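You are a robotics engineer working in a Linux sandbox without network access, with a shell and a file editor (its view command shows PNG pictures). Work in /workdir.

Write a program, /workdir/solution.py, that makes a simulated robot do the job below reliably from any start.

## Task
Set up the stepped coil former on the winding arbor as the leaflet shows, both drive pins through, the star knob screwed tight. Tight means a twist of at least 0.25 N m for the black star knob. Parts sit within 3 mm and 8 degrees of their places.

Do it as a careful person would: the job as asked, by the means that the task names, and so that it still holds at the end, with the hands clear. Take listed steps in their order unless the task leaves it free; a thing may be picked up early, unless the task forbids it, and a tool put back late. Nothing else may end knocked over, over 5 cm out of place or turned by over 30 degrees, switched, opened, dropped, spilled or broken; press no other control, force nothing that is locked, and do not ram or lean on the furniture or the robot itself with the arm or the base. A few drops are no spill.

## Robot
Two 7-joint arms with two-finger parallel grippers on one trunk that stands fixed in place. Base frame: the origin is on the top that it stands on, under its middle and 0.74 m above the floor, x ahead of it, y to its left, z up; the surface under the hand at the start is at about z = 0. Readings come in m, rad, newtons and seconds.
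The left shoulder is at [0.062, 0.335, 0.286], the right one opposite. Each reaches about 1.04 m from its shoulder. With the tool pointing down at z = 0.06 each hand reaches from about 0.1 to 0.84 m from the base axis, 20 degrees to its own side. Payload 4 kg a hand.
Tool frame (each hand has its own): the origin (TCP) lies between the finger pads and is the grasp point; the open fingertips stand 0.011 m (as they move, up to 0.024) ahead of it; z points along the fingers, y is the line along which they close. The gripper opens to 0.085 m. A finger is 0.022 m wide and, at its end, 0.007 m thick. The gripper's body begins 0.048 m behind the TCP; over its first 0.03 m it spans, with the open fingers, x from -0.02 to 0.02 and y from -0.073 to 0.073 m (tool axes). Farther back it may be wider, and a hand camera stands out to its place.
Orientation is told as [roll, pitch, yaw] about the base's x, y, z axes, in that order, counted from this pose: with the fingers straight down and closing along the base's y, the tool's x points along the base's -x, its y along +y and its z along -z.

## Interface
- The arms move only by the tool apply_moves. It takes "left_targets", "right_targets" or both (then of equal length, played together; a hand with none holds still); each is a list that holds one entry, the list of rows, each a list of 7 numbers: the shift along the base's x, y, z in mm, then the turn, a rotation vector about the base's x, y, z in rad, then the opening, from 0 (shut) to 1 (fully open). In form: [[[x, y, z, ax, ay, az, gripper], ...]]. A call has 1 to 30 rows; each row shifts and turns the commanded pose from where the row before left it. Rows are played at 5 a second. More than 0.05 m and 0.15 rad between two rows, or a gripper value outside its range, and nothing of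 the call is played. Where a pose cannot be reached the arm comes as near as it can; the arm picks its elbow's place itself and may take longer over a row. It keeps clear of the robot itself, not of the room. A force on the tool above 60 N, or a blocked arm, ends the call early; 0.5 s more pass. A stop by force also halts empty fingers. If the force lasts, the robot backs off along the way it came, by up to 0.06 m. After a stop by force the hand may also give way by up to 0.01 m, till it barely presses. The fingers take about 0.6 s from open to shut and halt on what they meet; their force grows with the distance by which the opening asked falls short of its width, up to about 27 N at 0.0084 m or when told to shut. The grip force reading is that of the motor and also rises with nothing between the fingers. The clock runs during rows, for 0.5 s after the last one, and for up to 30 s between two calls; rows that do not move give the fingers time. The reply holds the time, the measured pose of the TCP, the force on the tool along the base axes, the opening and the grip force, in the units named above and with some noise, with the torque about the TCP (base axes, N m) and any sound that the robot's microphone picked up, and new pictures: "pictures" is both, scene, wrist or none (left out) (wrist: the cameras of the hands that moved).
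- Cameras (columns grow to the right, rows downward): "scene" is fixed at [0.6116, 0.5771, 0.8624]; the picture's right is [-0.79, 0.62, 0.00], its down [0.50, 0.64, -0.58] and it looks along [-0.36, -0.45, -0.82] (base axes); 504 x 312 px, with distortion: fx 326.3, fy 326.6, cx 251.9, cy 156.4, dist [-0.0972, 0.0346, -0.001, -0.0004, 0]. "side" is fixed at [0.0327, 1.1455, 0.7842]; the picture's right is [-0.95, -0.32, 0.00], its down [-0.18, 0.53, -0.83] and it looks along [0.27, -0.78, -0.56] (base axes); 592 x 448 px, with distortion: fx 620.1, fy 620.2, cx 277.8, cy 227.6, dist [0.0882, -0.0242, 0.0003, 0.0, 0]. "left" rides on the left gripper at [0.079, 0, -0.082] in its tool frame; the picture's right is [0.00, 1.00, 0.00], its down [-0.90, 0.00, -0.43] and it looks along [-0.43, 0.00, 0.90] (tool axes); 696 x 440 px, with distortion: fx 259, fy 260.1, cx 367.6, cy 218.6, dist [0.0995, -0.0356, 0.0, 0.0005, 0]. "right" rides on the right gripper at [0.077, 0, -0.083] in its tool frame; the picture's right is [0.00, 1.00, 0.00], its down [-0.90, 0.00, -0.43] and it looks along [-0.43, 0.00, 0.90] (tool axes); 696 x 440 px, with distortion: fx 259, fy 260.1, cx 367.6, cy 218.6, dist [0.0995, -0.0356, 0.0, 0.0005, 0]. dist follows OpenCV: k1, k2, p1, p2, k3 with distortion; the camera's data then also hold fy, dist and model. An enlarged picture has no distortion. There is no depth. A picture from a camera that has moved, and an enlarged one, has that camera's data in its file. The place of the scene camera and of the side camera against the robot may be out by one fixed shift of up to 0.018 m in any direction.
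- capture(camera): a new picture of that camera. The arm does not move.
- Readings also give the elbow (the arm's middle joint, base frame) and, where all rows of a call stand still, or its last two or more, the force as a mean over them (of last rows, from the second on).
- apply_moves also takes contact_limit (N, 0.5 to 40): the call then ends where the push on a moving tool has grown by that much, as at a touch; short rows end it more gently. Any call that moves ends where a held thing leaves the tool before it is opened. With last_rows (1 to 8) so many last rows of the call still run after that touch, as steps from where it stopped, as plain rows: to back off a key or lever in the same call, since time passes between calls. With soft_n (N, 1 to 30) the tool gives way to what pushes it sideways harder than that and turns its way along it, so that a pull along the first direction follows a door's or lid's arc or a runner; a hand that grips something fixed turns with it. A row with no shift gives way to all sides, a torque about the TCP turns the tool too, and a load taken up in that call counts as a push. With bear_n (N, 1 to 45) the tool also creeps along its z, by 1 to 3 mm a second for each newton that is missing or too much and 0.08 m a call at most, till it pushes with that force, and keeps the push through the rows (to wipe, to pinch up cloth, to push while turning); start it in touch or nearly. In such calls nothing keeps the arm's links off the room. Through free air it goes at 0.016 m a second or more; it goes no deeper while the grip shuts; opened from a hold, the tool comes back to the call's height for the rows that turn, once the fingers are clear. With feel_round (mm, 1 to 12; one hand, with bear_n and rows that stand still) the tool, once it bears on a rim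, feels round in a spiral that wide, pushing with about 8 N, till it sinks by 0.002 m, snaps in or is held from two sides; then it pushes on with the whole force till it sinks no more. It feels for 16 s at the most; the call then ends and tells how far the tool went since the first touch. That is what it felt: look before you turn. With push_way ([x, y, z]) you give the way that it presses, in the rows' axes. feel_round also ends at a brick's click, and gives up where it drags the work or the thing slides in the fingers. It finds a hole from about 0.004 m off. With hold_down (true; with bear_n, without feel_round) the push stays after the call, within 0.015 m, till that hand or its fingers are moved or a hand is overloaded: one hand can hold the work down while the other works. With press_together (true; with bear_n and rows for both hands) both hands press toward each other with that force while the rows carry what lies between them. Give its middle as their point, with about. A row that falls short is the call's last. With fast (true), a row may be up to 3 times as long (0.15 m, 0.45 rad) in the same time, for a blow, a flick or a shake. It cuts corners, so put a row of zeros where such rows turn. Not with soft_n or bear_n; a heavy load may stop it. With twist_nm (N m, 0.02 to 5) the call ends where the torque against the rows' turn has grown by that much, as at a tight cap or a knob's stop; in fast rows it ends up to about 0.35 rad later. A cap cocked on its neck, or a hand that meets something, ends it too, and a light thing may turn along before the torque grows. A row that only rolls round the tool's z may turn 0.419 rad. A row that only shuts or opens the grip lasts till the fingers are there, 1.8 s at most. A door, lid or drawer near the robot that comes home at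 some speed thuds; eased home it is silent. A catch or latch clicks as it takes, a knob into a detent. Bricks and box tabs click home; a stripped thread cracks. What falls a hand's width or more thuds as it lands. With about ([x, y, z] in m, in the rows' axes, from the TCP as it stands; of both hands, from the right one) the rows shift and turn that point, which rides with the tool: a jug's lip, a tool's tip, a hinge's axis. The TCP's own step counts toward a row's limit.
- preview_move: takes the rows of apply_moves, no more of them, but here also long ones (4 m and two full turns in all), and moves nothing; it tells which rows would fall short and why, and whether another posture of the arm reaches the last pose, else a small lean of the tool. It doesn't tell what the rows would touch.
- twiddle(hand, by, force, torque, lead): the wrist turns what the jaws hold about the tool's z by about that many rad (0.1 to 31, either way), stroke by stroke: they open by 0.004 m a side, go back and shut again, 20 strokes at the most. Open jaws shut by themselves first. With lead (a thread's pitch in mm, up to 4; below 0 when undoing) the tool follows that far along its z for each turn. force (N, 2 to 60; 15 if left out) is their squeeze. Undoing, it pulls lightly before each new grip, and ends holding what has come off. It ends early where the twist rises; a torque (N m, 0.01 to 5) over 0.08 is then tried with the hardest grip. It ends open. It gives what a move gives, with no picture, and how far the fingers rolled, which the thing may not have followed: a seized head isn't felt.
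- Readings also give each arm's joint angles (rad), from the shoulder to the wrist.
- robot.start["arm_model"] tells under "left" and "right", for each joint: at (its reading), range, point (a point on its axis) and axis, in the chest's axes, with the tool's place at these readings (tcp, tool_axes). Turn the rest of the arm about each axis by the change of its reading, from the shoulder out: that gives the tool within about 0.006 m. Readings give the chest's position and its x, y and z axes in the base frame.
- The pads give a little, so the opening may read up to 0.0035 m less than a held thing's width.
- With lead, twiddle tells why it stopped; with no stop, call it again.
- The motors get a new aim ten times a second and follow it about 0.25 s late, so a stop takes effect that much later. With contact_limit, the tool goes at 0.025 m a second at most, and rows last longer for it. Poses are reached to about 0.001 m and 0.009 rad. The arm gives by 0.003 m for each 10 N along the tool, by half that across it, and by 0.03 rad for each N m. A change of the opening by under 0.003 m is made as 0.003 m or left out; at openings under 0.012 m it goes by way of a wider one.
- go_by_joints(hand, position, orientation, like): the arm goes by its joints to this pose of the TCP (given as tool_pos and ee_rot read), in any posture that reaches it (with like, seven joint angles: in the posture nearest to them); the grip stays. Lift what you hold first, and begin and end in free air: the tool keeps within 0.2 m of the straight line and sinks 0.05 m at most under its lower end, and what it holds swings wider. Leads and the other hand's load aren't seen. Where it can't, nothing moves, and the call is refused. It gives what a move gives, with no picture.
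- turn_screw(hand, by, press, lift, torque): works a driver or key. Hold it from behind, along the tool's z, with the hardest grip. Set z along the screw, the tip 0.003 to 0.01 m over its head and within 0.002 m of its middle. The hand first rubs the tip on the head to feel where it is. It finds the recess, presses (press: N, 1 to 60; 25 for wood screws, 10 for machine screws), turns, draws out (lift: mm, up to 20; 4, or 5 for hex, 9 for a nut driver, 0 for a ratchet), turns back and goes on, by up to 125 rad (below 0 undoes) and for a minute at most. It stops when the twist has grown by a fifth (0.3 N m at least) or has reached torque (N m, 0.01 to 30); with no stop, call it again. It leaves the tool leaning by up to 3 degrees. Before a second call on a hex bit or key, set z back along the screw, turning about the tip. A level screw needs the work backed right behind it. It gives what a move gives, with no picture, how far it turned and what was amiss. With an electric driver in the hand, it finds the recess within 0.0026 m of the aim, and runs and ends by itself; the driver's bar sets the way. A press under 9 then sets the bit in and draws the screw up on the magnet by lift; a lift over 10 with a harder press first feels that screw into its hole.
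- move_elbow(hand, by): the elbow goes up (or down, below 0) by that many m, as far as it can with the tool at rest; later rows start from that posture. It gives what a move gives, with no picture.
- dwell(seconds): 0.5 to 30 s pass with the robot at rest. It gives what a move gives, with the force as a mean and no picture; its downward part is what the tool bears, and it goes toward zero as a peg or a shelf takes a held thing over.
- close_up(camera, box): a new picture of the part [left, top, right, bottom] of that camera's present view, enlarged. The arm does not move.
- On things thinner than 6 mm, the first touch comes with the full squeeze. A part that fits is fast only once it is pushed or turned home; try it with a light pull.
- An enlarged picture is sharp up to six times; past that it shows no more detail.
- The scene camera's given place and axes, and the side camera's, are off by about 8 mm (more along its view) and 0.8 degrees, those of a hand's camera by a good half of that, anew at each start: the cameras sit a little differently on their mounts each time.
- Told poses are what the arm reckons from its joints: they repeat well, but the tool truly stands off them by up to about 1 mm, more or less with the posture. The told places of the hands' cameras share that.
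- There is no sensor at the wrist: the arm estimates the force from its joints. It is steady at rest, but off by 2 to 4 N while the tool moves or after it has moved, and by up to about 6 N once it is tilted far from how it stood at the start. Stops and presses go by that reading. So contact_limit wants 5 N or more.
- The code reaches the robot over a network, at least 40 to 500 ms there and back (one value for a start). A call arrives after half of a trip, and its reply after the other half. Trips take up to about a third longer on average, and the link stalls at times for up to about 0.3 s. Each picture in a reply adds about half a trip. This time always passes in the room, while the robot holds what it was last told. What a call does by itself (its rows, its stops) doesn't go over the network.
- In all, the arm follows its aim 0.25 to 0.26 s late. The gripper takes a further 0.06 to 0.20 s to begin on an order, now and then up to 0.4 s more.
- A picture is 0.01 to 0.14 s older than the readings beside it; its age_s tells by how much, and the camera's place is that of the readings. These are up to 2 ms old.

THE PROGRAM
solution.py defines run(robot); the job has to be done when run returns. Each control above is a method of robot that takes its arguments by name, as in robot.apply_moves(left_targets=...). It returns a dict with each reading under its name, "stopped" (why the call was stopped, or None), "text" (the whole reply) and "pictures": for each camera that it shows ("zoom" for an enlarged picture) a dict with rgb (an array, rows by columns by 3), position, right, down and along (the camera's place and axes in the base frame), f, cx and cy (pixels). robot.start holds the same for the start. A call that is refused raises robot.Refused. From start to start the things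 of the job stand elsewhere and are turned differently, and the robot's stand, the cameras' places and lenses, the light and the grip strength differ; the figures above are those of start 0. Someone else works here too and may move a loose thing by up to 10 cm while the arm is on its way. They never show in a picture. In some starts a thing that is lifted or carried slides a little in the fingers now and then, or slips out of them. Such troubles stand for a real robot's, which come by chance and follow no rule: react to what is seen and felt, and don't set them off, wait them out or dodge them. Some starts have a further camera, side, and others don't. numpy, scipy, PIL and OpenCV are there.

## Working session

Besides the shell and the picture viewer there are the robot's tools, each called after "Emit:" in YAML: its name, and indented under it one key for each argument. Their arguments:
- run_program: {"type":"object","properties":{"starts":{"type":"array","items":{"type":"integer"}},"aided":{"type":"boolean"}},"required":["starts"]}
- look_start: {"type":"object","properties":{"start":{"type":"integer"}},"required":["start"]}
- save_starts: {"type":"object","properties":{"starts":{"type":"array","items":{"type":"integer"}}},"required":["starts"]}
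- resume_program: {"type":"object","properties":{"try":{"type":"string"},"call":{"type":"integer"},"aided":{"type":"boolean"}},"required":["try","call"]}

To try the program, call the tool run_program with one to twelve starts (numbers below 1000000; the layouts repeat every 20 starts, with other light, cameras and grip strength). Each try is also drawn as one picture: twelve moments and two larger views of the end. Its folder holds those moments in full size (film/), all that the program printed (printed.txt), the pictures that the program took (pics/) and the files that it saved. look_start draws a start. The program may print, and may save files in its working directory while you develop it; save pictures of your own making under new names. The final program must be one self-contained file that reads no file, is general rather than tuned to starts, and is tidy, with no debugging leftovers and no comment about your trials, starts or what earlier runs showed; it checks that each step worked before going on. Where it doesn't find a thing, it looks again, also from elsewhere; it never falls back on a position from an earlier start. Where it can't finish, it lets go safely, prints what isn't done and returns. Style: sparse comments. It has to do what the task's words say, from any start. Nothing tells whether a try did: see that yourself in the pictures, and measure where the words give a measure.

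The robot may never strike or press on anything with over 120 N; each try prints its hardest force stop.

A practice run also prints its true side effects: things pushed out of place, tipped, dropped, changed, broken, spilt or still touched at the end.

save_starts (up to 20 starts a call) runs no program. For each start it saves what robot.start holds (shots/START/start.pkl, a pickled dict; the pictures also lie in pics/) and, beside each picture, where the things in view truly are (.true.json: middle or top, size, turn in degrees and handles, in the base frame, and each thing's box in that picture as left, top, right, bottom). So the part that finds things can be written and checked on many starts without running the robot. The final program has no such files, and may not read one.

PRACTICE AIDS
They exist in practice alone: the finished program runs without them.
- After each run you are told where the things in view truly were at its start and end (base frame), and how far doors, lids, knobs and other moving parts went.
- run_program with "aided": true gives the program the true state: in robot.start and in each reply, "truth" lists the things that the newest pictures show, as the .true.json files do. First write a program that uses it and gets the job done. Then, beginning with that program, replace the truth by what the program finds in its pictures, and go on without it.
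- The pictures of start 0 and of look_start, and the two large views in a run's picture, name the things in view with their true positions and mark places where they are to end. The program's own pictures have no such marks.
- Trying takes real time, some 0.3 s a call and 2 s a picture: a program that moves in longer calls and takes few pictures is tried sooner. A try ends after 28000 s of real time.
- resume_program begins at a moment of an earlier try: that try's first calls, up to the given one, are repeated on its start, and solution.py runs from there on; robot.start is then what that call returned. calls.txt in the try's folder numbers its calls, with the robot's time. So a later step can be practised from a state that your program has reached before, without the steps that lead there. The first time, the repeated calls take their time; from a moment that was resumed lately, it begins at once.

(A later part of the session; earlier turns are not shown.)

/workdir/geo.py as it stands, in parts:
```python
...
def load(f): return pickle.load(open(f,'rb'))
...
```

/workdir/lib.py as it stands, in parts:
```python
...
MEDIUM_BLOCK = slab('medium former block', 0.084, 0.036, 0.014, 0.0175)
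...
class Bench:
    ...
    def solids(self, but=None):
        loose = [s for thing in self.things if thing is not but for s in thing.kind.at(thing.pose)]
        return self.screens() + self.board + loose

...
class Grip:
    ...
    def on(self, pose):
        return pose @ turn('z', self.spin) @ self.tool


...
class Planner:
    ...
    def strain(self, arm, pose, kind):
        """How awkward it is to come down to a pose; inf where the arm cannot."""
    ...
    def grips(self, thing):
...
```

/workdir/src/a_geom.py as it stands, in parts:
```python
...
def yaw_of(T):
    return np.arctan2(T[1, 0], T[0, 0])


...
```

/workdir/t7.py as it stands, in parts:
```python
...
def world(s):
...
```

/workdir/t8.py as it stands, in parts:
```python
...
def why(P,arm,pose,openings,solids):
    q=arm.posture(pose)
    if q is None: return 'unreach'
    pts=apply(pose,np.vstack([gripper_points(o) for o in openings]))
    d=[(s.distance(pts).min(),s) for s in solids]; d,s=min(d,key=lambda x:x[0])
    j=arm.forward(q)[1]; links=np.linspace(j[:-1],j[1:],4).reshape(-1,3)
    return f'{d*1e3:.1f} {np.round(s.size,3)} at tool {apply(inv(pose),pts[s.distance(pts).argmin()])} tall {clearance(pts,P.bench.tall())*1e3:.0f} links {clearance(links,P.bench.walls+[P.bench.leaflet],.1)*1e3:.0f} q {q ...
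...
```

```bash
cd /workdir && cat src/e_plan.py; cat t7.py; cat t8.py; cat t9.py; cat build.sh
```

```text
# ---------------------------------------------------------------- choosing a grip

# Height of the fingertips' lowest corner over the thing's foot.
GRIP_DEPTH = {'plate': -0.0025, 'block': 0.002, 'collar': 0.003, 'knob': 0.008, 'pin': 0.0725}
TILTS = (0, 0.12, 0.24, 0.33, 0.42, 0.52, 0.62, -0.2, -0.33, -0.45, -0.58)
PARK = {'right': flat(0.36, -0.36, 0.48, -PI / 2) @ DOWN, 'left': flat(0.28, 0.58, 0.45, PI / 2) @ DOWN}
CARRY = 0.21


class Grip:
    """A way to hold a thing: tool is the tool's pose in the thing's frame, once that is turned by spin."""

    def __init__(self, arm, kind, spin, tilt, offset, gap, floor, lengthwise=False):
        self.arm, self.kind, self.spin, self.tilt, self.offset = arm, kind, spin, tilt, offset
        self.width = kind.length if lengthwise else kind.width
        self.opening = self.width + gap
        low = max(GRIP_DEPTH[kind.family], floor) + 0.011 * abs(np.sin(tilt))
        self.tool = (turn('z', lengthwise * PI / 2) @ shift(offset, 0, low) @ turn('y', tilt) @ DOWN
                     @ shift(z=-tip_reach(self.width)))
        self.mounts = not lengthwise and abs(offset) < 0.016 and not (kind is KNOB and tilt)
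        self.cost = (abs(tilt) * (2 if tilt < 0 else 1) + 15 * abs(offset) + 600 * offset ** 2
                     + 30 * (0.02 - gap) + 0.5 * lengthwise + 0.3 * (kind not in STACK and arm.name == 'left'))

    def on(self, pose):
        return pose @ turn('z', self.spin) @ self.tool


def aloft(pose, kind=None):
    return at_height(pose, CARRY + 0.07 * (kind is PIN))


def cheapest(options):
    return sorted(options, key=lambda option: option[0])


class Planner:
    def __init__(self, arms, bench):
        self.arms, self.bench, self.shunned = arms, bench, []

    def strain(self, arm, pose, kind):
        """How awkward it is to come down to a pose; inf where the arm cannot."""
        low, high = arm.posture(pose), arm.posture(aloft(pose, kind))
        if low is None or high is None or abs(high[5]) > 1.95:
            return np.inf
        spin = max(abs(high[6]), abs(high[6] + 0.4 * wrap(low[6] - high[6], PI)))
        if spin > 2.8:
            return np.inf
        return 0.05 * spin + max(0, spin - 2.3) + 2 * max(0, low[3] - 2.42) + max(0, 1.0 - low[3])

    def crowding(self, arm, pose, openings, solids):
        """How tight it is round the hand and arm at a pose; inf where they would touch something."""
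        points = apply(pose, np.vstack([gripper_points(o) for o in openings]))
        if clearance(points[::9], solids, 0.002) < 0.0015:
            return np.inf
        idle = PARK['left' if arm.name == 'right' else 'right']
        joints = arm.forward(arm.posture(pose))[1]
        links = np.linspace(joints[:-1], joints[1:], 4).reshape(-1, 3)
        room = min(clearance(points, solids, 0.01),
                   clearance(points, self.bench.tall() + [rod(*idle[:2, 3], idle[2, 3] - 0.03, 1, 0.11)], 0.02) - 0.008,
                   clearance(links, self.bench.walls + [self.bench.leaflet], 0.08) - 0.06)
        return np.inf if room < 0.0015 else 90 * max(0, 0.009 - room)

    def placing(self, grip, tool, goal, solids):
        """The cost of bringing a held thing to a goal, and the better of its two ways round there."""
        best = np.inf, None
        shank = rod(0, 0, 0.06, TIP, 0.005).moved(self.bench.arbor)
        for way in (goal, goal @ turn('z', PI)):
            cost = self.strain(grip.arm, way @ tool, grip.kind)
            if cost < best[0] and shank.distance(apply(way @ tool, gripper_points(grip.width))).min() > 0.002:
                cost += self.crowding(grip.arm, shift(z=0.005) @ way @ tool, [min(OPEN, grip.width + 0.01)], solids)
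                best = cheapest([best, (cost, way)])[0]
        return best

    def off_arbor(self, thing=None):
        return [s for s in self.bench.solids(thing) if apart(s.pose, self.bench.arbor) > 0.03]

    def grips(self, thing):
        kind, floor = thing.kind, 0.001 - thing.pose[2, 3]
        ways = [(0, False)]
        if kind in STACK:
            ways += [(0.007, False), (-0.007, False)]
        if kind.family == 'block':
            end = (kind.length - kind.width) / 2 + 0.005
            ways += [(x, False) for x in (0.015, -0.015, end, -end)] + [(0, True)]
        for arm, spin, tilt, (offset, lengthwise), gap in itertools.product(
                self.arms, np.arange(0, 6.2, kind.period or PI / 6), TILTS, ways, (0.02, 0.012, 0.007)):
            grip = Grip(arm, kind, spin, tilt, offset, gap, floor, lengthwise)
            if grip.opening < OPEN and not any(
                    arm is a and angle_between(grip.on(thing.pose), pose) < 0.05 for a, pose in self.shunned):
                yield grip

    def choose(self, thing, goal=None, near=None):
        """The best grip on a thing; with a goal, one that also serves there. near: an arm that is at hand."""
        options = []
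        for grip in self.grips(thing):
            if goal is None or grip.mounts:
                pose = grip.on(thing.pose)
                cost = grip.cost + self.strain(grip.arm, pose, grip.kind)
                if near:
                    cost += 0.3 * min(1, angle_between(near.pose, pose)) + 0.5 * (grip.arm is not near)
                options.append((cost, grip))
        solids, off_arbor = self.bench.solids(thing), self.off_arbor(thing)
        best, at_goal = (np.inf, None), {}
        for cost, grip in cheapest(options):
            if cost >= best[0]:
                break
            key = grip.arm.name, grip.tilt, grip.offset
            if goal is not None and key not in at_goal:
                at_goal[key] = self.placing(grip, grip.tool, goal, off_arbor)[0]
            cost += at_goal.get(key, 0)
            if cost < best[0]:
                cost += self.crowding(grip.arm, grip.on(thing.pose), [grip.width, grip.opening], solids)
                best = cheapest([best, (cost, grip)])[0]
        return best[1]

    def free_spot(self, grip, tool):
        """A clear place on the bench, easy for this arm, where it can set down what it holds."""
        solids, spots = self.bench.solids(), []
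        shoulder = SHOULDER[:2] * (1, grip.arm.side)
        for x, y in itertools.product(np.arange(0.16, 0.52, 0.02), np.arange(-0.44, 0.44, 0.02)):
            reach = np.linalg.norm((x, y) - shoulder)
            if 0.29 < reach < 0.55:
                room = clearance(np.array([[x, y, 0.004]]), solids, 0.11)
                if room > grip.kind.length / 2 + 0.012:
                    heading = np.arctan2(y - shoulder[1], x - shoulder[0])
                    spots.append((0.1 * abs(reach - 0.38) - room, flat(x, y, 0, heading)))
        for _, spot in cheapest(spots)[:40]:
            for yaw in (PI / 2, 0.8, -0.8, 0):
                cost, way = self.placing(grip, tool, spot @ turn('z', yaw), solids)
                if cost < 0.6:
                    return way
        return None
from lib import *
import pickle,types,json,glob,time,sys
np.set_printoptions(precision=3,suppress=True,linewidth=170)
def world(s):
    st=pickle.load(open(f'shots/{s}/start.pkl','rb')); T={}
    for f in glob.glob(f'shots/{s}/**/*.true.json',recursive=True):
        for t in json.load(open(f))['things']: T[t['name'],tuple(t['centre'])]=t
    T=list(T.values()); rob=types.SimpleNamespace(start=st); arms=[Arm(rob,'right'),Arm(rob,'left')]
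    tp=lambda t: flat(*t['centre'][:2],max(0,t['foot_top_z'][0]),np.radians(t['yaw']))
    g=lambda n:[t for t in T if n in t['name']]
    t=g('leaflet')[0]; b=Bench(tp(g('arbor')[0]),flat(*t['centre'][:2],0,np.radians(t['yaw']+90))@shift(-.0965))
    b.things=[Thing(k,tp(t)) for k in LOOSE for t in g(k.name)]
    b.notice([],np.zeros(2),(0,0))
    return arms,b
def steps():
    z=FLANGE
    for k in STACK: yield k,shift(z=z); z+=k.height
    for s in (1,-1): yield PIN,shift(s*.021,0,.014)
    yield COLLAR,shift(z=.084); yield KNOB,shift(z=.1)
if __name__=='__main__':
  for s in range(20):
    arms,b=world(s); P=Planner(arms,b); o=[]; t0=time.time()
    for k,seat in steps():
        t=min((t for t in b.things if t.kind is k),key=lambda t:apart(t.pose,b.arbor))
        g=P.choose(t,b.arbor@seat); m=''
        if g is None:
            g=P.choose(t); m='*'
            if g:
                b.things.remove(t); sp=P.free_spot(g,g.tool); t=Thing(k,sp); b.things.append(t); m+=str(sp[:2,3])+('ok' if P.choose(t,b.arbor@seat) else 'BAD')
        o.append('NONE' if g is None else f'{g.arm.name[0]}{g.tilt:g}'+(f'@{g.offset*1e3:g}' if g.offset else '')+(f'n{(g.opening-g.width)*1e3:.0f}' if g.opening-g.width<.019 else '')+('L' if g.width!=k.width else '')+m)
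        b.things.remove(t); b.mounted.append((k,seat))
    print(s,' '.join(o),round(time.time()-t0,1))
from t7 import *
def why(P,arm,pose,openings,solids):
    q=arm.posture(pose)
    if q is None: return 'unreach'
    pts=apply(pose,np.vstack([gripper_points(o) for o in openings]))
    d=[(s.distance(pts).min(),s) for s in solids]; d,s=min(d,key=lambda x:x[0])
    j=arm.forward(q)[1]; links=np.linspace(j[:-1],j[1:],4).reshape(-1,3)
    return f'{d*1e3:.1f} {np.round(s.size,3)} at tool {apply(inv(pose),pts[s.distance(pts).argmin()])} tall {clearance(pts,P.bench.tall())*1e3:.0f} links {clearance(links,P.bench.walls+[P.bench.leaflet],.1)*1e3:.0f} q {q}'
if __name__=='__main__':
  for s in (1,3):
    arms,b=world(s); P=Planner(arms,b)
    for tilt,off in ((.24,.007),(.33,0),(.33,.007),(.42,0),(.42,.007)):
        g=Grip(arms[0],LARGE_PLATE,0,tilt,off,.02,-1); pose=b.arbor@shift(z=.022)@g.tool
        print(s,tilt,off,P.strain(arms[0],pose,g.kind),why(P,arms[0],shift(z=.005)@pose,[.066],P.round_seat()), arms[0].posture(aloft(pose)))
from t8 import *
for s,k in ((0,SMALL_BLOCK),(8,MEDIUM_BLOCK)):
    arms,b=world(s); P=Planner(arms,b); t=[t for t in b.things if t.kind is k][0]
    for g in P.grips(t):
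        if g.offset==0 and g.gap<.02 and g.tilt in(0,.33,-.33) and P.strain(g.arm,g.on(t.pose),k)<9: print(s,g.arm.name,round(g.spin,1),g.tilt,why(P,g.arm,g.on(t.pose),[k.width,k.width+g.gap],b.solids(t))[:110])
#!/bin/sh
cd /workdir; cat src/[a-y]_*.py > lib.py
```

```bash
cd /workdir && cat exp1.py; cat explib.py; cat dm.py; cat t5.py; cat t1.py
```

```text
import pickle
np.set_printoptions(precision=4,suppress=True,linewidth=170)
def hold(tilt,along,low,width):
    return shift(along,0,low+.011*abs(np.sin(tilt)))@turn('y',tilt)@DOWN@shift(z=-tip_reach(width))
def run(robot):
    R,L=Arm(robot,'right'),Arm(robot,'left'); out={}
    truth={}
    for t in robot.start['truth']: truth.setdefault(t['name'],[]).append(t)

    def P(kind,i=0):
        t=truth[[n for n in truth if kind.name in n][0]][i]; c=t['centre']
        return flat(c[0],c[1],c[2]-t['size'][2]/2,np.radians(t.get('yaw_deg',t.get('turn',t.get('yaw',0)))))
    A=P(ARBOR); A[2,3]=0
    park={R:flat(.36,-.38,.5,-1.57)@DOWN,L:flat(.3,.55,.45,1.57)@DOWN}
    def rep(a,s):
        if n>3: print(s,a.pose[:3,3],'w',a.width,'F',a.force,a.stopped)
    def pic(a,n,p=None,r=0):
        v=a.look(p,r); out[n]=v.lens; cv2.imwrite(n+'.png',v.lens['rgb'][:,:,::-1])
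    L.swing(park[L])
    R.swing(A@shift(z=.16)@DOWN); R.grip(.056)
    for dx in ():
        R.move(A@shift(dx,0,.085)@DOWN); R.move(A@shift(dx,0,.038)@DOWN,.002,contact_limit=6); rep(R,f'palm {dx}')
        R.move(A@shift(dx,0,.085)@DOWN)
    R.move(A@shift(z=.2)@DOWN)
    z=FLANGE; last=R
    jobs=[(R,LARGE_PLATE,0,.38),(R,LARGE_BLOCK,0,.38),(L,LARGE_PLATE,1,.3),(R,MEDIUM_BLOCK,0,0.2),(R,MEDIUM_PLATE,0,0.3),(R,SMALL_BLOCK,0,0),(R,SMALL_PLATE,0,0.1),(R,PIN,0,0),(R,PIN,1,0),(R,COLLAR,0,0),(R,KNOB,0,0)]
    truth['large cheek plate'].sort(key=lambda t:t['centre'][1])
    for n,(a,k,i,tilt) in enumerate(jobs):
        if a is not last: last.swing(park[last]); last=a
        low={'plate':-.003,'block':.002,'pin':.066,'collar':.003,'knob':.008}[k.family]
        g=hold(tilt,0,low,k.width); p=P(k,i)
        if k.family in('pin','collar'): p=flat(*p[:3,3],-PI/2)
        per=k.period or PI
        c=[p@turn('z',j*per)@g for j in range(int(round(2*PI/per)))]
        G=min((x for x in c if a.posture(x) is not None),key=lambda x:abs(a.posture(x)[6]))
        up=shift(z=.12)
        a.swing(up@G); a.grip(k.width+.02); pic(a,f'{n}_look',p[:3,3],.08)
        a.move(shift(z=.025)@G); a.settle(shift(z=.025)@G); a.move(G,.004,contact_limit=8); rep(a,f'{n} down {G[:3,3]}')
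        a.grip(0); rep(a,'shut')
        a.move(shift(z=.01)@G,.004); a.move(shift(z=.2-.02)@G); rep(a,'lifted')
        Q=A@shift(z=z)
        if k is PIN: Q=A@shift((-1)**i*.021,0,STACK_TOP-.071)
        if a is L: Q=Q@turn('z',PI)
        H=Q@g; clear=(TIP if k is not PIN else STACK_TOP)+.006-Q[2,3]
        a.swing(shift(z=clear+.05)@H); a.move(shift(z=clear)@H); a.settle(shift(z=clear)@H); rep(a,'hover')
        pic(a,f'{n}_hover')
        extra={'plate':.004,'knob':.011}.get(k.family,0)
        a.move(shift(z=extra)@H,.004,contact_limit=8); rep(a,f'in {(shift(z=extra)@H)[:3,3]}')
        pic(a,f'{n}_in')
        if k is KNOB:
            r=robot.twiddle(hand=a.name,by=31,force=20,torque=.4,lead=1.5); a.read(r); print(r['text'][:900]); a.opening=float(a.width)
            r=robot.twiddle(hand=a.name,by=31,force=20,torque=.4,lead=1.5); a.read(r); print(r['text'][:900]); a.opening=float(a.width)
        else: a.grip(k.width+.014)
        a.move(flat(0,0,.2-a.pose[2,3])@a.pose); pic(a,f'{n}_after',A[:3,3]+(0,0,.05),.08)
        if k is not PIN: z+=k.height
    pickle.dump(out,open('out.pkl','wb'))
import numpy as np, cv2, pickle, time
from scipy.spatial.transform import Rotation as Rot
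R0=np.diag([-1.,1,-1])
class B:
    def __init__(s,robot):
        s.r=robot; s.last=robot.start
        s.p={h:np.array(s.last[h+'_tool_pos']) for h in('left','right')}
        s.R={h:Rot.from_euler('xyz',s.last[h+'_ee_rot']) for h in('left','right')}
        s.g={h:min(1,s.last[h+'_grip_width']/.085) for h in('left','right')}
        s.log=[]
    def go(s,h,p,rpy=(0,0,0),g=None,step=.04,quiet=True,**kw):
        p=np.array(p,float); R=Rot.from_euler('xyz',rpy)
        d=p-s.p[h]; rv=(R*s.R[h].inv()).as_rotvec()
        n=int(max(1,np.ceil(np.linalg.norm(d)/step),np.ceil(np.linalg.norm(rv)/.14)))
        if g is not None: s.g[h]=g
        rows=[[*map(float,d/n*1000),*map(float,rv/n),s.g[h]] for _ in range(n)]+[[0]*6+[s.g[h]]]*2
        for i in range(0,len(rows),30):
            s.last=s.r.apply_moves(**{h+'_targets':[rows[i:i+30]]},pictures='none',**kw)
            if s.last['stopped']: break
        s.p[h]=p; s.R[h]=R
        if s.last['stopped'] or 'out of reach' in s.last['text']:
            s.p[h]=np.array(s.last[h+'_tool_pos']); s.R[h]=Rot.from_euler('xyz',s.last[h+'_ee_rot'])
            quiet=False
        if not quiet: print('\n'.join(l for l in s.last['text'].split('\n') if not l.startswith(('chest','left' if h=='right' else 'right'))))
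        return s.last
    def cam(s,h):
        T=s.R[h].as_matrix()@R0
        C=T@np.array([[0,-.902,-.432],[1,0,0],[0,-.432,.902]])
        return s.p[h]+T@np.array([.078,0,-.0825]),C
    def zoom(s,h,P,r,name):
        c,C=s.cam(h); q=C.T@(np.array(P)-c)
        u,v=367.6+259*q[0]/q[2],218.6+260*q[1]/q[2]; k=259*r/q[2]
        box=[int(max(0,u-k)),int(max(0,v-k)),int(min(696,u+k)),int(min(440,v+k))]
        rr=s.r.close_up(camera=h,box=box)
        pic=rr['pictures']['zoom']; pic['hand']=h; pic['read']={k:v for k,v in s.last.items() if k not in('pictures','text')}
        save(name,pic)
    def full(s,h,name):
        pic=s.r.capture(camera=h)['pictures'][h]; pic['hand']=h; pic['read']={k:v for k,v in s.last.items() if k not in('pictures','text')}
        save(name,pic)
    def view(s,h,P,yaw,ht,back=0.03,pitch=0):
        P=np.array(P); d=np.array([np.cos(yaw),np.sin(yaw),0])
        s.go(h,P+d*back+[0,0,ht],(0,pitch,yaw))
def save(n,pic):
    cv2.imwrite(n+'.png',pic['rgb'][:,:,::-1]); pickle.dump(pic,open(n+'.pkl','wb'))
import sys,pickle,cv2,numpy as np,glob
def mont(ims,nc,W,out='v/a.png',labels=None):
    H=W*440//696; I=[]
    for k,im in enumerate(ims):
        s=min(W/im.shape[1],H/im.shape[0]); im=cv2.resize(im,None,fx=s,fy=s,interpolation=cv2.INTER_AREA)
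        c=np.zeros((H,W,3),np.uint8); c[:min(H,im.shape[0]),:min(W,im.shape[1])]=im[:H,:W]
        if labels: cv2.putText(c,str(labels[k]),(3,14),0,.45,(0,255,255),1)
        I.append(c)
    while len(I)%nc: I.append(I[0]*0)
    cv2.imwrite(out,np.vstack([np.hstack(I[i:i+nc]) for i in range(0,len(I),nc)]))
def data(): return {int(f.split('start')[1][:2]):pickle.load(open(f,'rb')) for f in sorted(glob.glob('/workdir/runs/006*/data.pkl'))}
from t4 import *
for s,d in D.items():
    t0=time.time()
    vs=[mk(d[n]) for n in ('s0','s1','s2')]
    for v in vs: v.grey=v.bench_grey()
    lf=find_leaflet(vs); t1=time.time()
    t=[t for t in d['truth'] if 'leaflet' in t['name']][0]; L=flat(*t['centre'][:2],0,np.radians(t['yaw']+90))@shift(-.0965)
    e=inv(L)@lf
    ar=distinct([t for v in vs for t in find(v,ARBOR,(.35,0),(.2,.3),Bench(np.eye(4),lf).tall()[:1]+ROBOT,(-.008,0,.008))])
    A=[p for k,p in truths(d) if k is ARBOR][0]; t2=time.time()
    pass
    for v,n in zip(vs,('s0','s1','s2')): v.camera=v.told@FIX[s,d[n]['hand']]
    b=Bench(A,lf); b.notice(vs,np.array([.34,-.05]),(.33,.62)); t3=time.time()
    o=[]
    for k,p in truths(d):
        if k is ARBOR: continue
        m=[t for t in b.things if t.kind is k and apart(t.pose,p)<.012]
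        o.append(f'{k.name[:1]}{k.family[0]}:'+(f'{apart(m[0].pose,p)*1e3:.1f}/{(m[0].pose[2,3]-p[2,3])*1e3:.0f}' if m else 'MISSING'))
    print('   ',len(b.things),len(b.holder),len(b.board),' '.join(o),np.array([t1-t0,t2-t1,t3-t2]))
from lib import *
from dm import *
import time
np.set_printoptions(precision=2,suppress=True,linewidth=170)
MOUNT=frame((.078,0,-.083),np.array([[0,-.9026,-.4305],[1,0,0],[0,-.4305,.9026]]))
def mk(p,fix=np.eye(4),op=.085): return View(p,fix,camera_pose(p)@inv(MOUNT),op)
def overlay(v,E,solids=(),s=1):
    im=cv2.resize(v.rgb.astype(np.uint8)[:,:,::-1],None,fx=s,fy=s)
    if len(E):
      E=E[v.shows(E[:,:3],solids)]
      for u in v.project(E[:,:3]): cv2.circle(im,tuple(np.round(((u+.5)*s-.5)*16).astype(int).tolist()),10,(0,255,0),-1,cv2.LINE_AA,4)
    return im
if __name__=='__main__':
  D=data(); FIX={}
  for s,d in D.items():
    A=[t for t in d['truth'] if 'arbor' in t['name']][0]['centre']
    for h in('right','left'):
        t0=time.time(); vs=[mk(d[f'a{h}{k}']) for k in range(3)]; ps=[]; sc=[]
        for v in vs:
            best=max((r for z in (-.012,-.006,0,.006,.012) for r in v.search(ARBOR,flat(A[0]+.004,A[1]-.004,FLANGE+z),(.025,.025),.001,yaws=[PI/2],floor=0)),key=lambda r:r[0])
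            p,q=v.fit(ARBOR.edges,best[1],(.005,.005,.005,.005,.005,.05),ARBOR.solids,reach=.0025); ps.append(p); sc+=[best[0],q]
        fix,P,q=solve_mount(vs,ps); FIX[s,h]=fix
        print(s,h,np.array(sc),'fix',fix[:3,3]*1e3,rotvec(fix)*1e3,'err',(P[:2,3]-A[:2])*1e3,np.degrees(yaw_of(P)).round(2),round(q,2),round(time.time()-t0,1))
  pickle.dump(FIX,open('fix.pkl','wb'))
```

Emit:
look_start:
  start: 8

```text
t: 0.0
left_tool_pos: [0.4382, 0.3931, 0.2697]
left_ee_rot: [0.0, -0.002, 0.003]
left_force: [0.0, 0.0, 0.0]
left_wrist_torque: [0.0, 0.0, 0.0]
left_grip_width: 0.0853
left_grip_force: 0.1
left_joint angles: [0.808, 0.496, 1.452, 1.765, -0.508, 1.342, -2.393]
left_elbow: [0.21, 0.189, 0.6531]
right_tool_pos: [0.4477, -0.1029, 0.324]
right_ee_rot: [-0.002, 0.002, 0.0]
right_force: [0.0, 0.0, 0.0]
right_wrist_torque: [0.0, 0.0, 0.0]
right_grip_width: 0.0853
right_grip_force: 0.1
right_joint angles: [0.222, 0.377, -0.459, 1.377, 0.166, 1.428, 2.464]
right_elbow: [0.2099, -0.303, 0.678]
chest position: [0.0001, 0.0001, 0.2859]
chest axes: [[1.0, -0.0002, 0.0], [0.0002, 1.0, 0.0], [0.0, 0.0, 1.0]]
pictures: runs/012_start8/pics/000_scene.png, runs/012_start8/pics/000_right.png, runs/012_start8/pics/000_left.png, runs/012_start8/pics/000_side.png
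```

View /workdir/runs/012_start8/pics/000_right.png

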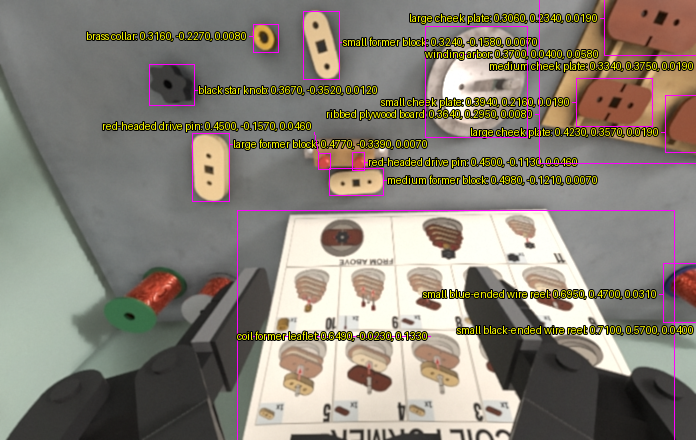

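View /workdir/runs/012_start8/pics/000_side.png

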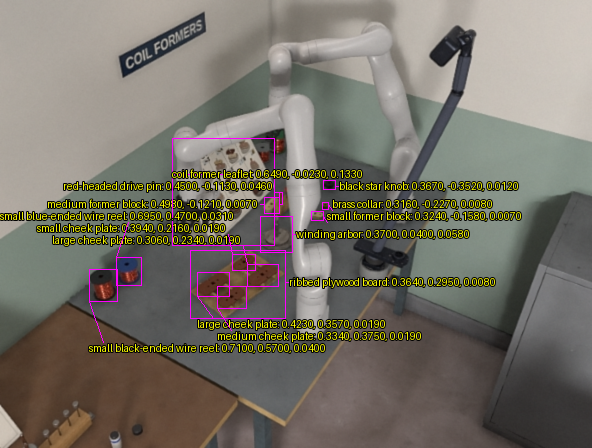

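```bash
cd /workdir && sh build.sh && cat > t10.py <<'E'
from t8 import *
arms,b=world(8); P=Planner(arms,b); k=MEDIUM_BLOCK; t=[t for t in b.things if t.kind is k][0]
for th in b.things: print(th.kind.name, th.pose[:3,3]*1e3, np.degrees(yaw_of(th.pose)).round())
print([ (s.pose[:3,3], np.degrees(yaw_of(s.pose))) for s in b.holder])
for g in P.grips(t):
    if g.opening-g.width<.008 and g.tilt in(0,.33,-.33,.52) and g.arm.name=='right' and P.strain(g.arm,g.on(t.pose),k)<9: print(g.arm.name,round(g.spin,1),g.tilt,round(g.offset,3),g.width,why(P,g.arm,g.on(t.pose),[g.width,g.opening],b.solids(t))[:110])
E
python t10.py
```

```text
large cheek plate [306. 234.  16.] -101.0
large cheek plate [423. 357.  16.] -101.0
large former block [ 477. -339.    0.] -14.0
medium former block [ 498. -121.    0.] 93.0
medium cheek plate [334. 375.  16.] -101.0
small former block [ 324. -158.    0.] 14.0
small cheek plate [394. 216.  16.] -101.0
drive pin [ 450. -113.    4.] -90.0
drive pin [ 450. -157.    4.] -90.0
brass collar [ 316. -227.    0.] -4.0
star knob [ 367. -352.    0.] -140.0
[(array([ 0.45 , -0.135,  0.   ]), np.float64(90.0)), (array([ 0.45 , -0.135,  0.   ]), np.float64(90.0))]
right 0.0 0 0 0.036 -4.0 [0.014 0.014 0.014] at tool [-0.013  0.048 -0.057] tall 21 links 100 q [ 0.445  0.777  0.     1.716 -0.  
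right 0.0 0 0.007 0.036 -3.7 [0.014 0.014 0.014] at tool [-0.007  0.048 -0.057] tall 22 links 100 q [ 0.458  0.781  0.     1.705 -0.  
right 0.0 0 -0.007 0.036 -3.0 [0.014 0.014 0.014] at tool [-0.013  0.048 -0.057] tall 21 links 100 q [ 0.432  0.773  0.     1.725 -0.  
right 0.0 0 0.015 0.036 -4.7 [0.014 0.014 0.014] at tool [ 0.007  0.048 -0.057] tall 22 links 100 q [ 0.473  0.785  0.     1.694 -0.  
right 0.0 0 -0.015 0.036 -2.4 [0.092 0.032 0.04 ] at tool [-0.008  0.035 -0.012] tall 21 links 100 q [ 0.416  0.769  0.     1.736 -0.  
right 0.0 0 0.029 0.036 -3.4 [0.092 0.032 0.04 ] at tool [-0.     0.034 -0.005] tall 22 links 100 q [ 0.499  0.794  0.     1.671 -0.  
right 0.0 0 -0.029 0.036 -4.1 [0.014 0.014 0.014] at tool [ 0.007  0.048 -0.057] tall 21 links 100 q [ 0.389  0.762  0.     1.754 -0.  
right 0.0 0.33 0 0.036 -5.7 [0.014 0.014 0.014] at tool [ 0.014  0.046 -0.05 ] tall 21 links 100 q [ 0.632  0.88   0.     1.524  0.33
right 0.0 0.33 0.007 0.036 -3.2 [0.092 0.032 0.04 ] at tool [-0.008  0.035 -0.012] tall 21 links 100 q [ 0.643  0.886  0.     1.508  0.33
right 0.0 0.33 -0.007 0.036 -4.8 [0.014 0.014 0.014] at tool [ 0.007  0.046 -0.056] tall 21 links 100 q [ 0.621  0.874  0.     1.539  0.34
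right 0.0 0.33 0.015 0.036 -3.2 [0.092 0.032 0.04 ] at tool [-0.     0.034 -0.005] tall 22 links 100 q [ 0.656  0.894  0.     1.49   0.32
right 0.0 0.33 -0.015 0.036 -6.2 [0.014 0.014 0.014] at tool [ 0.     0.048 -0.057] tall 21 links 100 q [ 0.609  0.868  0.     1.557  0.35
right 0.0 0.33 0.029 0.036 -2.6 [0.092 0.032 0.04 ] at tool [ 0.007  0.034 -0.005] tall 22 links 100 q [ 0.676  0.907  0.     1.456  0.31
right 0.0 0.33 -0.029 0.036 -5.4 [0.014 0.014 0.014] at tool [-0.013  0.049 -0.063] tall 20 links 100 q [ 0.586  0.856  0.     1.585  0.36
right 0.0 0.52 0 0.036 -4.2 [0.092 0.032 0.04 ] at tool [-0.008  0.035 -0.012] tall 19 links 100 q [ 0.717  0.978  0.     1.387  0.44
right 0.0 0.52 0.007 0.036 -3.4 [0.092 0.032 0.04 ] at tool [-0.008  0.034 -0.005] tall 20 links 100 q [ 0.727  0.985  0.     1.368  0.43
right 0.0 0.52 -0.007 0.036 -5.1 [0.092 0.032 0.04 ] at tool [-0.014  0.037 -0.016] tall 19 links 100 q [ 0.707  0.97   0.     1.406  0.44
right 0.0 0.52 0.015 0.036 -3.4 [0.092 0.032 0.04 ] at tool [-0.     0.034 -0.005] tall 20 links 100 q [ 0.738  0.994  0.     1.345  0.42
right 0.0 0.52 -0.015 0.036 -5.1 [0.092 0.032 0.04 ] at tool [-0.014  0.037 -0.016] tall 19 links 100 q [ 0.696  0.962  0.     1.426  0.45
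right 0.0 0.52 0.029 0.036 -1.5 [0.092 0.032 0.04 ] at tool [0.007 0.032 0.008] tall 20 links 100 q [ 0.756  1.01   0.     1.305  0.417  
right 0.0 0.52 -0.029 0.036 -5.0 [0.092 0.032 0.04 ] at tool [-0.014  0.037 -0.016] tall 18 links 100 q [ 0.676  0.949  0.     1.462  0.46
right 0.0 -0.33 0 0.036 -5.0 [0.014 0.014 0.014] at tool [ 0.007  0.048 -0.057] tall 19 links 100 q [ 0.224  0.764  0.     1.83  -0.62
right 0.0 -0.33 0.007 0.036 -5.4 [0.014 0.014 0.014] at tool [ 0.014  0.049 -0.063] tall 20 links 100 q [ 0.239  0.766  0.     1.826 -0.62
right 0.0 -0.33 -0.007 0.036 -5.2 [0.014 0.014 0.014] at tool [ 0.     0.048 -0.057] tall 19 links 100 q [ 0.209  0.763  0.     1.834 -0.62
right 0.0 -0.33 0.015 0.036 -2.7 [0.092 0.032 0.04 ] at tool [ 0.007  0.035 -0.012] tall 20 links 100 q [ 0.256  0.768  0.     1.82  -0.62
right 0.0 -0.33 -0.015 0.036 -4.1 [0.014 0.014 0.014] at tool [-0.007  0.048 -0.057] tall 19 links 100 q [ 0.191  0.761  0.     1.838 -0.62
right 0.0 -0.33 0.029 0.036 -5.1 [0.014 0.014 0.014] at tool [-0.007  0.046 -0.056] tall 20 links 100 q [ 0.286  0.772  0.     1.809 -0.62
right 0.0 -0.33 -0.029 0.036 -1.6 [0.092 0.032 0.04 ] at tool [ 0.013  0.037 -0.016] tall 18 links 100 q [ 0.161  0.759  0.     1.844 -0.61
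right 3.1 0 0 0.036 -4.0 [0.014 0.014 0.014] at tool [ 0.013 -0.048 -0.057] tall 21 links 100 q [0.445 0.777 0.    1.716 0.    0.6
right 3.1 0 0.007 0.036 -3.0 [0.014 0.014 0.014] at tool [ 0.013 -0.048 -0.057] tall 21 links 100 q [0.432 0.773 0.    1.725 0.    0.6
right 3.1 0 -0.007 0.036 -3.7 [0.014 0.014 0.014] at tool [ 0.007 -0.048 -0.057] tall 22 links 100 q [0.458 0.781 0.    1.705 0.    0.6
right 3.1 0 0.015 0.036 -2.4 [0.092 0.032 0.04 ] at tool [ 0.008 -0.035 -0.012] tall 21 links 100 q [0.416 0.769 0.    1.736 0.    0.6
right 3.1 0 -0.015 0.036 -4.7 [0.014 0.014 0.014] at tool [-0.007 -0.048 -0.057] tall 22 links 100 q [0.473 0.785 0.    1.694 0.    0.6
right 3.1 0 0.029 0.036 -4.1 [0.014 0.014 0.014] at tool [-0.007 -0.048 -0.057] tall 21 links 100 q [0.389 0.762 0.    1.754 0.    0.6
right 3.1 0 -0.029 0.036 -3.4 [0.092 0.032 0.04 ] at tool [ 0.    -0.034 -0.005] tall 22 links 100 q [0.499 0.794 0.    1.671 0.    0.6
right 3.1 0.33 0 0.036 -5.0 [0.014 0.014 0.014] at tool [-0.007 -0.048 -0.057] tall 19 links 100 q [ 0.224  0.764  0.     1.83  -0.62
right 3.1 0.33 0.007 0.036 -5.2 [0.014 0.014 0.014] at tool [-0.    -0.048 -0.057] tall 19 links 100 q [ 0.209  0.763  0.     1.834 -0.62
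right 3.1 0.33 -0.007 0.036 -5.4 [0.014 0.014 0.014] at tool [-0.014 -0.049 -0.063] tall 20 links 100 q [ 0.239  0.766  0.     1.826 -0.62
right 3.1 0.33 0.015 0.036 -4.1 [0.014 0.014 0.014] at tool [ 0.007 -0.048 -0.057] tall 19 links 100 q [ 0.191  0.761  0.     1.838 -0.62
right 3.1 0.33 -0.015 0.036 -2.7 [0.092 0.032 0.04 ] at tool [-0.007 -0.035 -0.012] tall 20 links 100 q [ 0.256  0.768  0.     1.82  -0.62
right 3.1 0.33 0.029 0.036 -1.6 [0.092 0.032 0.04 ] at tool [-0.013 -0.037 -0.016] tall 18 links 100 q [ 0.161  0.759  0.     1.844 -0.61
right 3.1 0.33 -0.029 0.036 -5.1 [0.014 0.014 0.014] at tool [ 0.007 -0.046 -0.056] tall 20 links 100 q [ 0.286  0.772  0.     1.809 -0.62
right 3.1 0.52 0 0.036 -5.1 [0.014 0.014 0.014] at tool [ 0.007 -0.048 -0.057] tall 17 links 100 q [ 0.097  0.809  0.     1.857 -0.92
right 3.1 0.52 0.007 0.036 -4.7 [0.014 0.014 0.014] at tool [ 0.013 -0.052 -0.054] tall 17 links 100 q [ 0.082  0.808  0.     1.858 -0.91
right 3.1 0.52 -0.007 0.036 -4.4 [0.014 0.014 0.014] at tool [-0.    -0.049 -0.063] tall 17 links 100 q [ 0.113  0.809  0.     1.855 -0.92
right 3.1 0.52 0.015 0.036 -2.7 [0.092 0.032 0.04 ] at tool [-0.013 -0.04  -0.019] tall 17 links 100 q [ 0.064  0.808  0.     1.858 -0.90
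right 3.1 0.52 -0.015 0.036 -5.9 [0.014 0.014 0.014] at tool [-0.007 -0.05  -0.064] tall 18 links 100 q [ 0.131  0.81   0.     1.853 -0.93
right 3.1 0.52 0.029 0.036 -1.8 [0.092 0.032 0.04 ] at tool [-0.007 -0.037 -0.016] tall 16 links 100 q [ 0.033  0.808  0.     1.858 -0.88
right 3.1 0.52 -0.029 0.036 -4.8 [0.092 0.032 0.04 ] at tool [-0.013 -0.037 -0.016] tall 18 links 100 q [ 0.162  0.811  0.     1.849 -0.94
right 3.1 -0.33 0 0.036 -5.7 [0.014 0.014 0.014] at tool [-0.014 -0.046 -0.05 ] tall 21 links 100 q [0.632 0.88  0.    1.524 0.339 0.9
right 3.1 -0.33 0.007 0.036 -4.8 [0.014 0.014 0.014] at tool [-0.007 -0.046 -0.056] tall 21 links 100 q [0.621 0.874 0.    1.539 0.345 0.9
right 3.1 -0.33 -0.007 0.036 -3.2 [0.092 0.032 0.04 ] at tool [ 0.008 -0.035 -0.012] tall 21 links 100 q [0.643 0.886 0.    1.508 0.334 0.9
right 3.1 -0.33 0.015 0.036 -6.2 [0.014 0.014 0.014] at tool [-0.    -0.048 -0.057] tall 21 links 100 q [0.609 0.868 0.    1.557 0.351 0.9
right 3.1 -0.33 -0.015 0.036 -3.2 [0.092 0.032 0.04 ] at tool [ 0.    -0.034 -0.005] tall 22 links 100 q [0.656 0.894 0.    1.49  0.328 0.9
right 3.1 -0.33 0.029 0.036 -5.4 [0.014 0.014 0.014] at tool [ 0.013 -0.049 -0.063] tall 20 links 100 q [0.586 0.856 0.    1.585 0.363 0.9
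right 3.1 -0.33 -0.029 0.036 -2.6 [0.092 0.032 0.04 ] at tool [-0.007 -0.034 -0.005] tall 22 links 100 q [0.676 0.907 0.    1.456 0.318 0.9
```

```bash
cd /workdir && cat exp2.py; cat exp3.py; python - <<'E'
import pickle,numpy as np
for s in range(20):
    st=pickle.load(open(f'shots/{s}/start.pkl','rb')); print(s,st['left_tool_pos'],st['right_tool_pos'],end=' | ')
print(st.keys()); print(st['arm_model']['right']['range'])
E
grep -n -i "preview" -r runs/*/calls.txt | head -3; grep -rn -i -h "fall short\|falls short" runs/*/printed.txt | head -5
```

```text
np.set_printoptions(precision=4,suppress=True,linewidth=170)
def run(robot):
    print([k for k in robot.start])
    for k in range(4):
        r=robot.twiddle(hand='right',by=31,force=20,torque=.4,lead=1.5)
        print(r['t'],r['right_tool_pos'],r['right_ee_rot'],r['right_joint angles'],r['stopped'],'|',r['text'].split('chest axes')[1][58:])
        print([k for k in r if not k.startswith(('left','right'))])
        print([t for t in robot.capture(camera='right')['truth'] if 'knob' in t['name']])

def run(robot):
    for tq in (.1,.2,.3,.4,.5,.6,.8,1.0,1.3,1.8):
        r=robot.twiddle(hand='right',by=3,force=20,torque=tq,lead=1.5)
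        print(tq,r['t'],r['right_tool_pos'],r['fingers rolled'],r['strokes'],r['stopped'],[(t['yaw'],t['foot_top_z']) for t in robot.capture(camera='right')['truth'] if 'knob' in t['name']],[l for l in r['text'].split('\n') if 'sound' in l or 'hear' in l])
0 [0.401, 0.482, 0.3313] [0.3753, 0.0251, 0.2671] | 1 [0.3723, 0.3957, 0.3158] [0.376, 0.0082, 0.3213] | 2 [0.396, 0.2332, 0.3013] [0.4474, -0.1062, 0.2489] | 3 [0.4635, 0.2843, 0.2535] [0.4295, -0.1639, 0.3044] | 4 [0.5173, 0.4318, 0.2985] [0.3724, -0.0531, 0.3133] | 5 [0.4426, 0.1249, 0.3077] [0.486, -0.2432, 0.2997] | 6 [0.4778, 0.403, 0.2918] [0.3755, -0.0238, 0.335] | 7 [0.462, 0.2861, 0.2691] [0.4297, -0.1627, 0.2665] | 8 [0.4382, 0.3931, 0.2697] [0.4477, -0.1029, 0.324] | 9 [0.4405, 0.3183, 0.3175] [0.4428, -0.1243, 0.2593] | 10 [0.5034, 0.3294, 0.2549] [0.443, -0.124, 0.334] | 11 [0.4854, 0.3969, 0.3236] [0.3768, 0.0018, 0.2604] | 12 [0.514, 0.3306, 0.2895] [0.4536, -0.0717, 0.2603] | 13 [0.4589, 0.5031, 0.343] [0.3761, -0.0129, 0.3039] | 14 [0.4148, 0.1981, 0.2899] [0.4294, -0.1643, 0.2622] | 15 [0.4566, 0.294, 0.2803] [0.3666, -0.0832, 0.3256] | 16 [0.4466, 0.109, 0.2561] [0.495, -0.2248, 0.2753] | 17 [0.3627, 0.2826, 0.3289] [0.4553, -0.0622, 0.2571] | 18 [0.4079, 0.2123, 0.2891] [0.4353, -0.1484, 0.3077] | 19 [0.3931, 0.2384, 0.3062] [0.3624, -0.1014, 0.3455] | dict_keys(['stopped', 'text', 't', 'left_tool_pos', 'left_ee_rot', 'left_force', 'left_wrist_torque', 'left_grip_width', 'left_grip_force', 'left_joint angles', 'left_elbow', 'right_tool_pos', 'right_ee_rot', 'right_force', 'right_wrist_torque', 'right_grip_width', 'right_grip_force', 'right_joint angles', 'right_elbow', 'chest position', 'chest axes', 'pictures', 'arm_model'])
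[[-3.05433, 3.05433], [-2.19911, 2.19911], [-3.05433, 3.05433], [0.03491, 2.53073], [-3.05433, 3.05433], [-2.04204, 2.04204], [-3.05433, 3.05433]]
runs/004_start0/calls.txt:87:87 113.8 s preview_move
runs/004_start0/calls.txt:88:88 113.9 s preview_move
runs/004_start0/calls.txt:89:89 114.0 s preview_move
106:{'stopped': None, 'text': "left hand would fall short: row 1, 2, 3 (row 1: the arm would meet the robot's body; short by 0.078 m and 0.0 rad; another posture of the arm reaches the last pose)", 'left hand would fall short': "row 1, 2, 3 (row 1: the arm would meet the robot's body; short by 0.078 m and 0.0 rad; another posture of the arm reaches the last pose)", 'pictures': {}}
107:{'stopped': None, 'text': "right hand would fall short: row 1, 2 (row 1: the arm would meet the robot's body; short by 0.072 m and 0.0 rad; no clear posture reaches the last pose from here; it does with the tool turned by [0.0, 0.524, 0.0] rad about the base axes)", 'right hand would fall short': "row 1, 2 (row 1: the arm would meet the robot's body; short by 0.072 m and 0.0 rad; no clear posture reaches the last pose from here; it does with the tool turned by [0.0, 0.524, 0.0] rad about the base axes)", 'pictures': {}}
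109:{'stopped': None, 'text': 'right hand would fall short: row 2, 3 (row 2: joint 6, 7 at its end (1 is at the shoulder); short by 0.001 m and 1.414 rad; another posture of the arm reaches the last pose)', 'right hand would fall short': 'row 2, 3 (row 2: joint 6, 7 at its end (1 is at the shoulder); short by 0.001 m and 1.414 rad; another posture of the arm reaches the last pose)', 'pictures': {}}
```

```bash
cd /workdir && sed -n 100,112p runs/004_start0/printed.txt | cut -c1-400; ls runs; ls runs/006*21* | head -30; cat runs/006*21*/calls.txt | head -40; ls runs/006*21*/*.py; tail -60 runs/006*21*/solution.py 2>/dev/null
```

```text
right_grip_force: 22.2
right_joint angles: [-0.162, 0.696, -0.536, 2.168, 0.787, 0.475, 2.147]
right_elbow: [0.3231, -0.3788, 0.6109]
right joints allow a turn about the tool's z of: [6.283, -1.396]
stops so far: 1
stopped in row 8 (right hand): the force on the tool changed by as much as was asked; the commanded pose now lies on the row's line, as far along as the tool got
{'stopped': None, 'text': "left hand would fall short: row 1, 2, 3 (row 1: the arm would meet the robot's body; short by 0.078 m and 0.0 rad; another posture of the arm reaches the last pose)", 'left hand would fall short': "row 1, 2, 3 (row 1: the arm would meet the robot's body; short by 0.078 m and 0.0 rad; another posture of the arm reaches the last pose)", 'pictures': {}}
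{'stopped': None, 'text': "right hand would fall short: row 1, 2 (row 1: the arm would meet the robot's body; short by 0.072 m and 0.0 rad; no clear posture reaches the last pose from here; it does with the tool turned by [0.0, 0.524, 0.0] rad about the base axes)", 'right hand would fall short': "row 1, 2 (row 1: the arm would meet the robot's body; short by 0.072 m and 0.0 rad; no clear posture 
{'stopped': None, 'text': 'every row is in reach', 'every row is in reach': '', 'pictures': {}}
{'stopped': None, 'text': 'right hand would fall short: row 2, 3 (row 2: joint 6, 7 at its end (1 is at the shoulder); short by 0.001 m and 1.414 rad; another posture of the arm reaches the last pose)', 'right hand would fall short': 'row 2, 3 (row 2: joint 6, 7 at its end (1 is at the shoulder); short by 0.001 m and 1.414 rad; another posture of the arm reaches the last pose)', 'pictures': {}}
time 68.81819891929626
002_start0
003_start0
004_start0
005_start0
006_start21
006_start22
006_start23
006_start24
006_start25
006_start26
006_start27
006_start28
006_start29
006_start30
006_start31
006_start32
007_start21
008_start21
009_start21
010_start21
011_start21
012_start8
calls.txt
data.pkl
film
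film.png
pics
printed.txt
solution.py
1 1.9 s apply_moves
2 14.7 s go_by_joints
3 15.1 s capture
4 19.0 s go_by_joints
5 19.4 s capture
6 22.4 s go_by_joints
7 25.7 s go_by_joints
8 26.0 s capture
9 30.7 s go_by_joints
10 31.1 s close_up
11 35.9 s go_by_joints
12 36.3 s close_up
13 41.3 s go_by_joints
14 41.6 s close_up
15 43.9 s go_by_joints
16 44.2 s close_up
17 51.4 s go_by_joints
18 51.8 s close_up
19 53.5 s go_by_joints
20 53.8 s close_up
21 56.6 s go_by_joints
22 60.9 s go_by_joints
23 61.2 s close_up
24 66.1 s go_by_joints
25 66.4 s close_up
26 71.4 s go_by_joints
27 71.8 s close_up
28 78.4 s go_by_joints
29 78.8 s close_up
runs/006_start21/solution.py
        for i in range(7):
            P.append(R@s.pt[i]+t); A.append(R@s.ax[i])
            t=t+R@(s.pt[i]-Rs[i]@s.pt[i]); R=R@Rs[i]
        return R@s.tcp+t,R@s.Rt,np.array(P),np.array(A)
    def seed(s,p,R):
        S=np.array([.06,-.33*s.s,.2857]); W=p-.31*R[:,2]-S; d=np.linalg.norm(W); a,b=.421,.3146
        q4=np.pi-np.arccos(np.clip((a*a+b*b-d*d)/(2*a*b),-1,1))
        q2=np.pi/2-np.arcsin(W[2]/d)-np.arccos(np.clip((a*a+d*d-b*b)/(2*a*d),-1,1))
        az=np.arctan2(W[1],W[0]); M=(Rz(az)@Ry(q2+q4)).T@R
        q5,q6,q7=Rot.from_matrix(M).as_euler('ZYZ')
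        return np.array([s.s*az,q2,0,q4,-s.s*q5,q6,s.s*wrap(np.pi-q7)])
    def ik(s,p,R,q=None,free3=False):
        q=s.seed(p,R) if q is None else q.copy(); idx=list(range(7)) if free3 else [0,1,3,4,5,6]
        for _ in range(30):
            t,Q,P,A=s.fk(q); e=np.r_[p-t,Rot.from_matrix(R@Q.T).as_rotvec()*.3]
            if np.linalg.norm(e)<2e-4: return q
            J=np.vstack([np.cross(A,t-P).T,A.T*.3])[:,idx]
            q[idx]+=J.T@np.linalg.solve(J@J.T+1e-5*np.eye(6),e)
        return None
def pose(yaw,pitch=0): return Rz(yaw)@Ry(pitch)@DOWN
def run(robot):
    K={h:Kin(robot.start,h) for h in SIDE}; b=B(robot); out={}; truth={}
    def note(r):
        for t in r.get('truth',[]): truth[(t['name'],tuple(t['centre']))]=t
    note(robot.start)
    def J(h,p,yaw):
        R=pose(yaw); q=K[h].seed(np.array(p),R)
        try: r=robot.go_by_joints(hand=h,position=list(p),orientation=[0,0,yaw],like=q.tolist())
        except robot.Refused as e: print('refused',h,p,e); return False
        b.last=r; b.p[h]=np.array(p); b.R[h]=Rot.from_euler('z',yaw)
        if r['stopped']: print(r['stopped'])
        return True
    def full(h,n):
        r=robot.capture(camera=h); note(r); out[n]=r['pictures'][h]; out[n]['hand']=h; out[n]['truth']=r['truth']
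    def zoom(h,P,rad,n):
        c,C=b.cam(h); q=C.T@(np.array(P)-c)
        u,v=367.6+259*q[0]/q[2],218.6+260*q[1]/q[2]; k=259*rad/q[2]
        r=robot.close_up(camera=h,box=[int(max(0,u-k)),int(max(0,v-k)),int(min(696,u+k)),int(min(440,v+k))])
        out[n]=r['pictures']['zoom']; out[n]['hand']=h; out[n]['truth']=r['truth']
    def T(n): return [np.array(t['centre']) for t in truth.values() if n in t['name']]
    b.go('left',(.33,max(.3,b.p['left'][1]),.33)); J('left',(.33,.27,.33),1.57); full('left','s0')
    J('right',(.33,-.3,.33),-1.57); full('right','s1')
    J('left',(.33,.45,.33),1.57)
    J('right',(.33,0,.33),-1.57); full('right','s2')
    A=T('arbor')[0]*[1,1,0]
    for h,sg in (('right',-1),('left',1)):
        for k,yaw in enumerate((.3,1.57,2.9)):
            yaw*=sg
            J(h,A+[0,0,.16],yaw); zoom(h,A+[0,0,.02],.075,f'a{h}{k}')
        if h=='right':
            P=np.mean(T('pin'),0)*[1,1,0]; J(h,P+[0,0,.17],-3.14); zoom(h,P+[0,0,.07],.06,'pins')
            for n in ('knob','collar','medium former'):
                P=T(n)[0]; d=P[:2]-[.06,-.33]
                if np.linalg.norm(d)>.22 and P[0]>.15 and P[0]<A[0]+.12:
                    J(h,P*[1,1,0]+[0,0,.15],np.arctan2(d[1],d[0])-1.57); zoom(h,P,.065,n[:6])
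            J(h,(.33,-.35,.3),-1.57)
        else:
            P=T('small cheek')[0]; J(h,P*[1,1,0]+[0,0,.16],1.57); zoom(h,P,.075,'plate')
    out['truth']=list(truth.values())
    pickle.dump(out,open('data.pkl','wb'))
```

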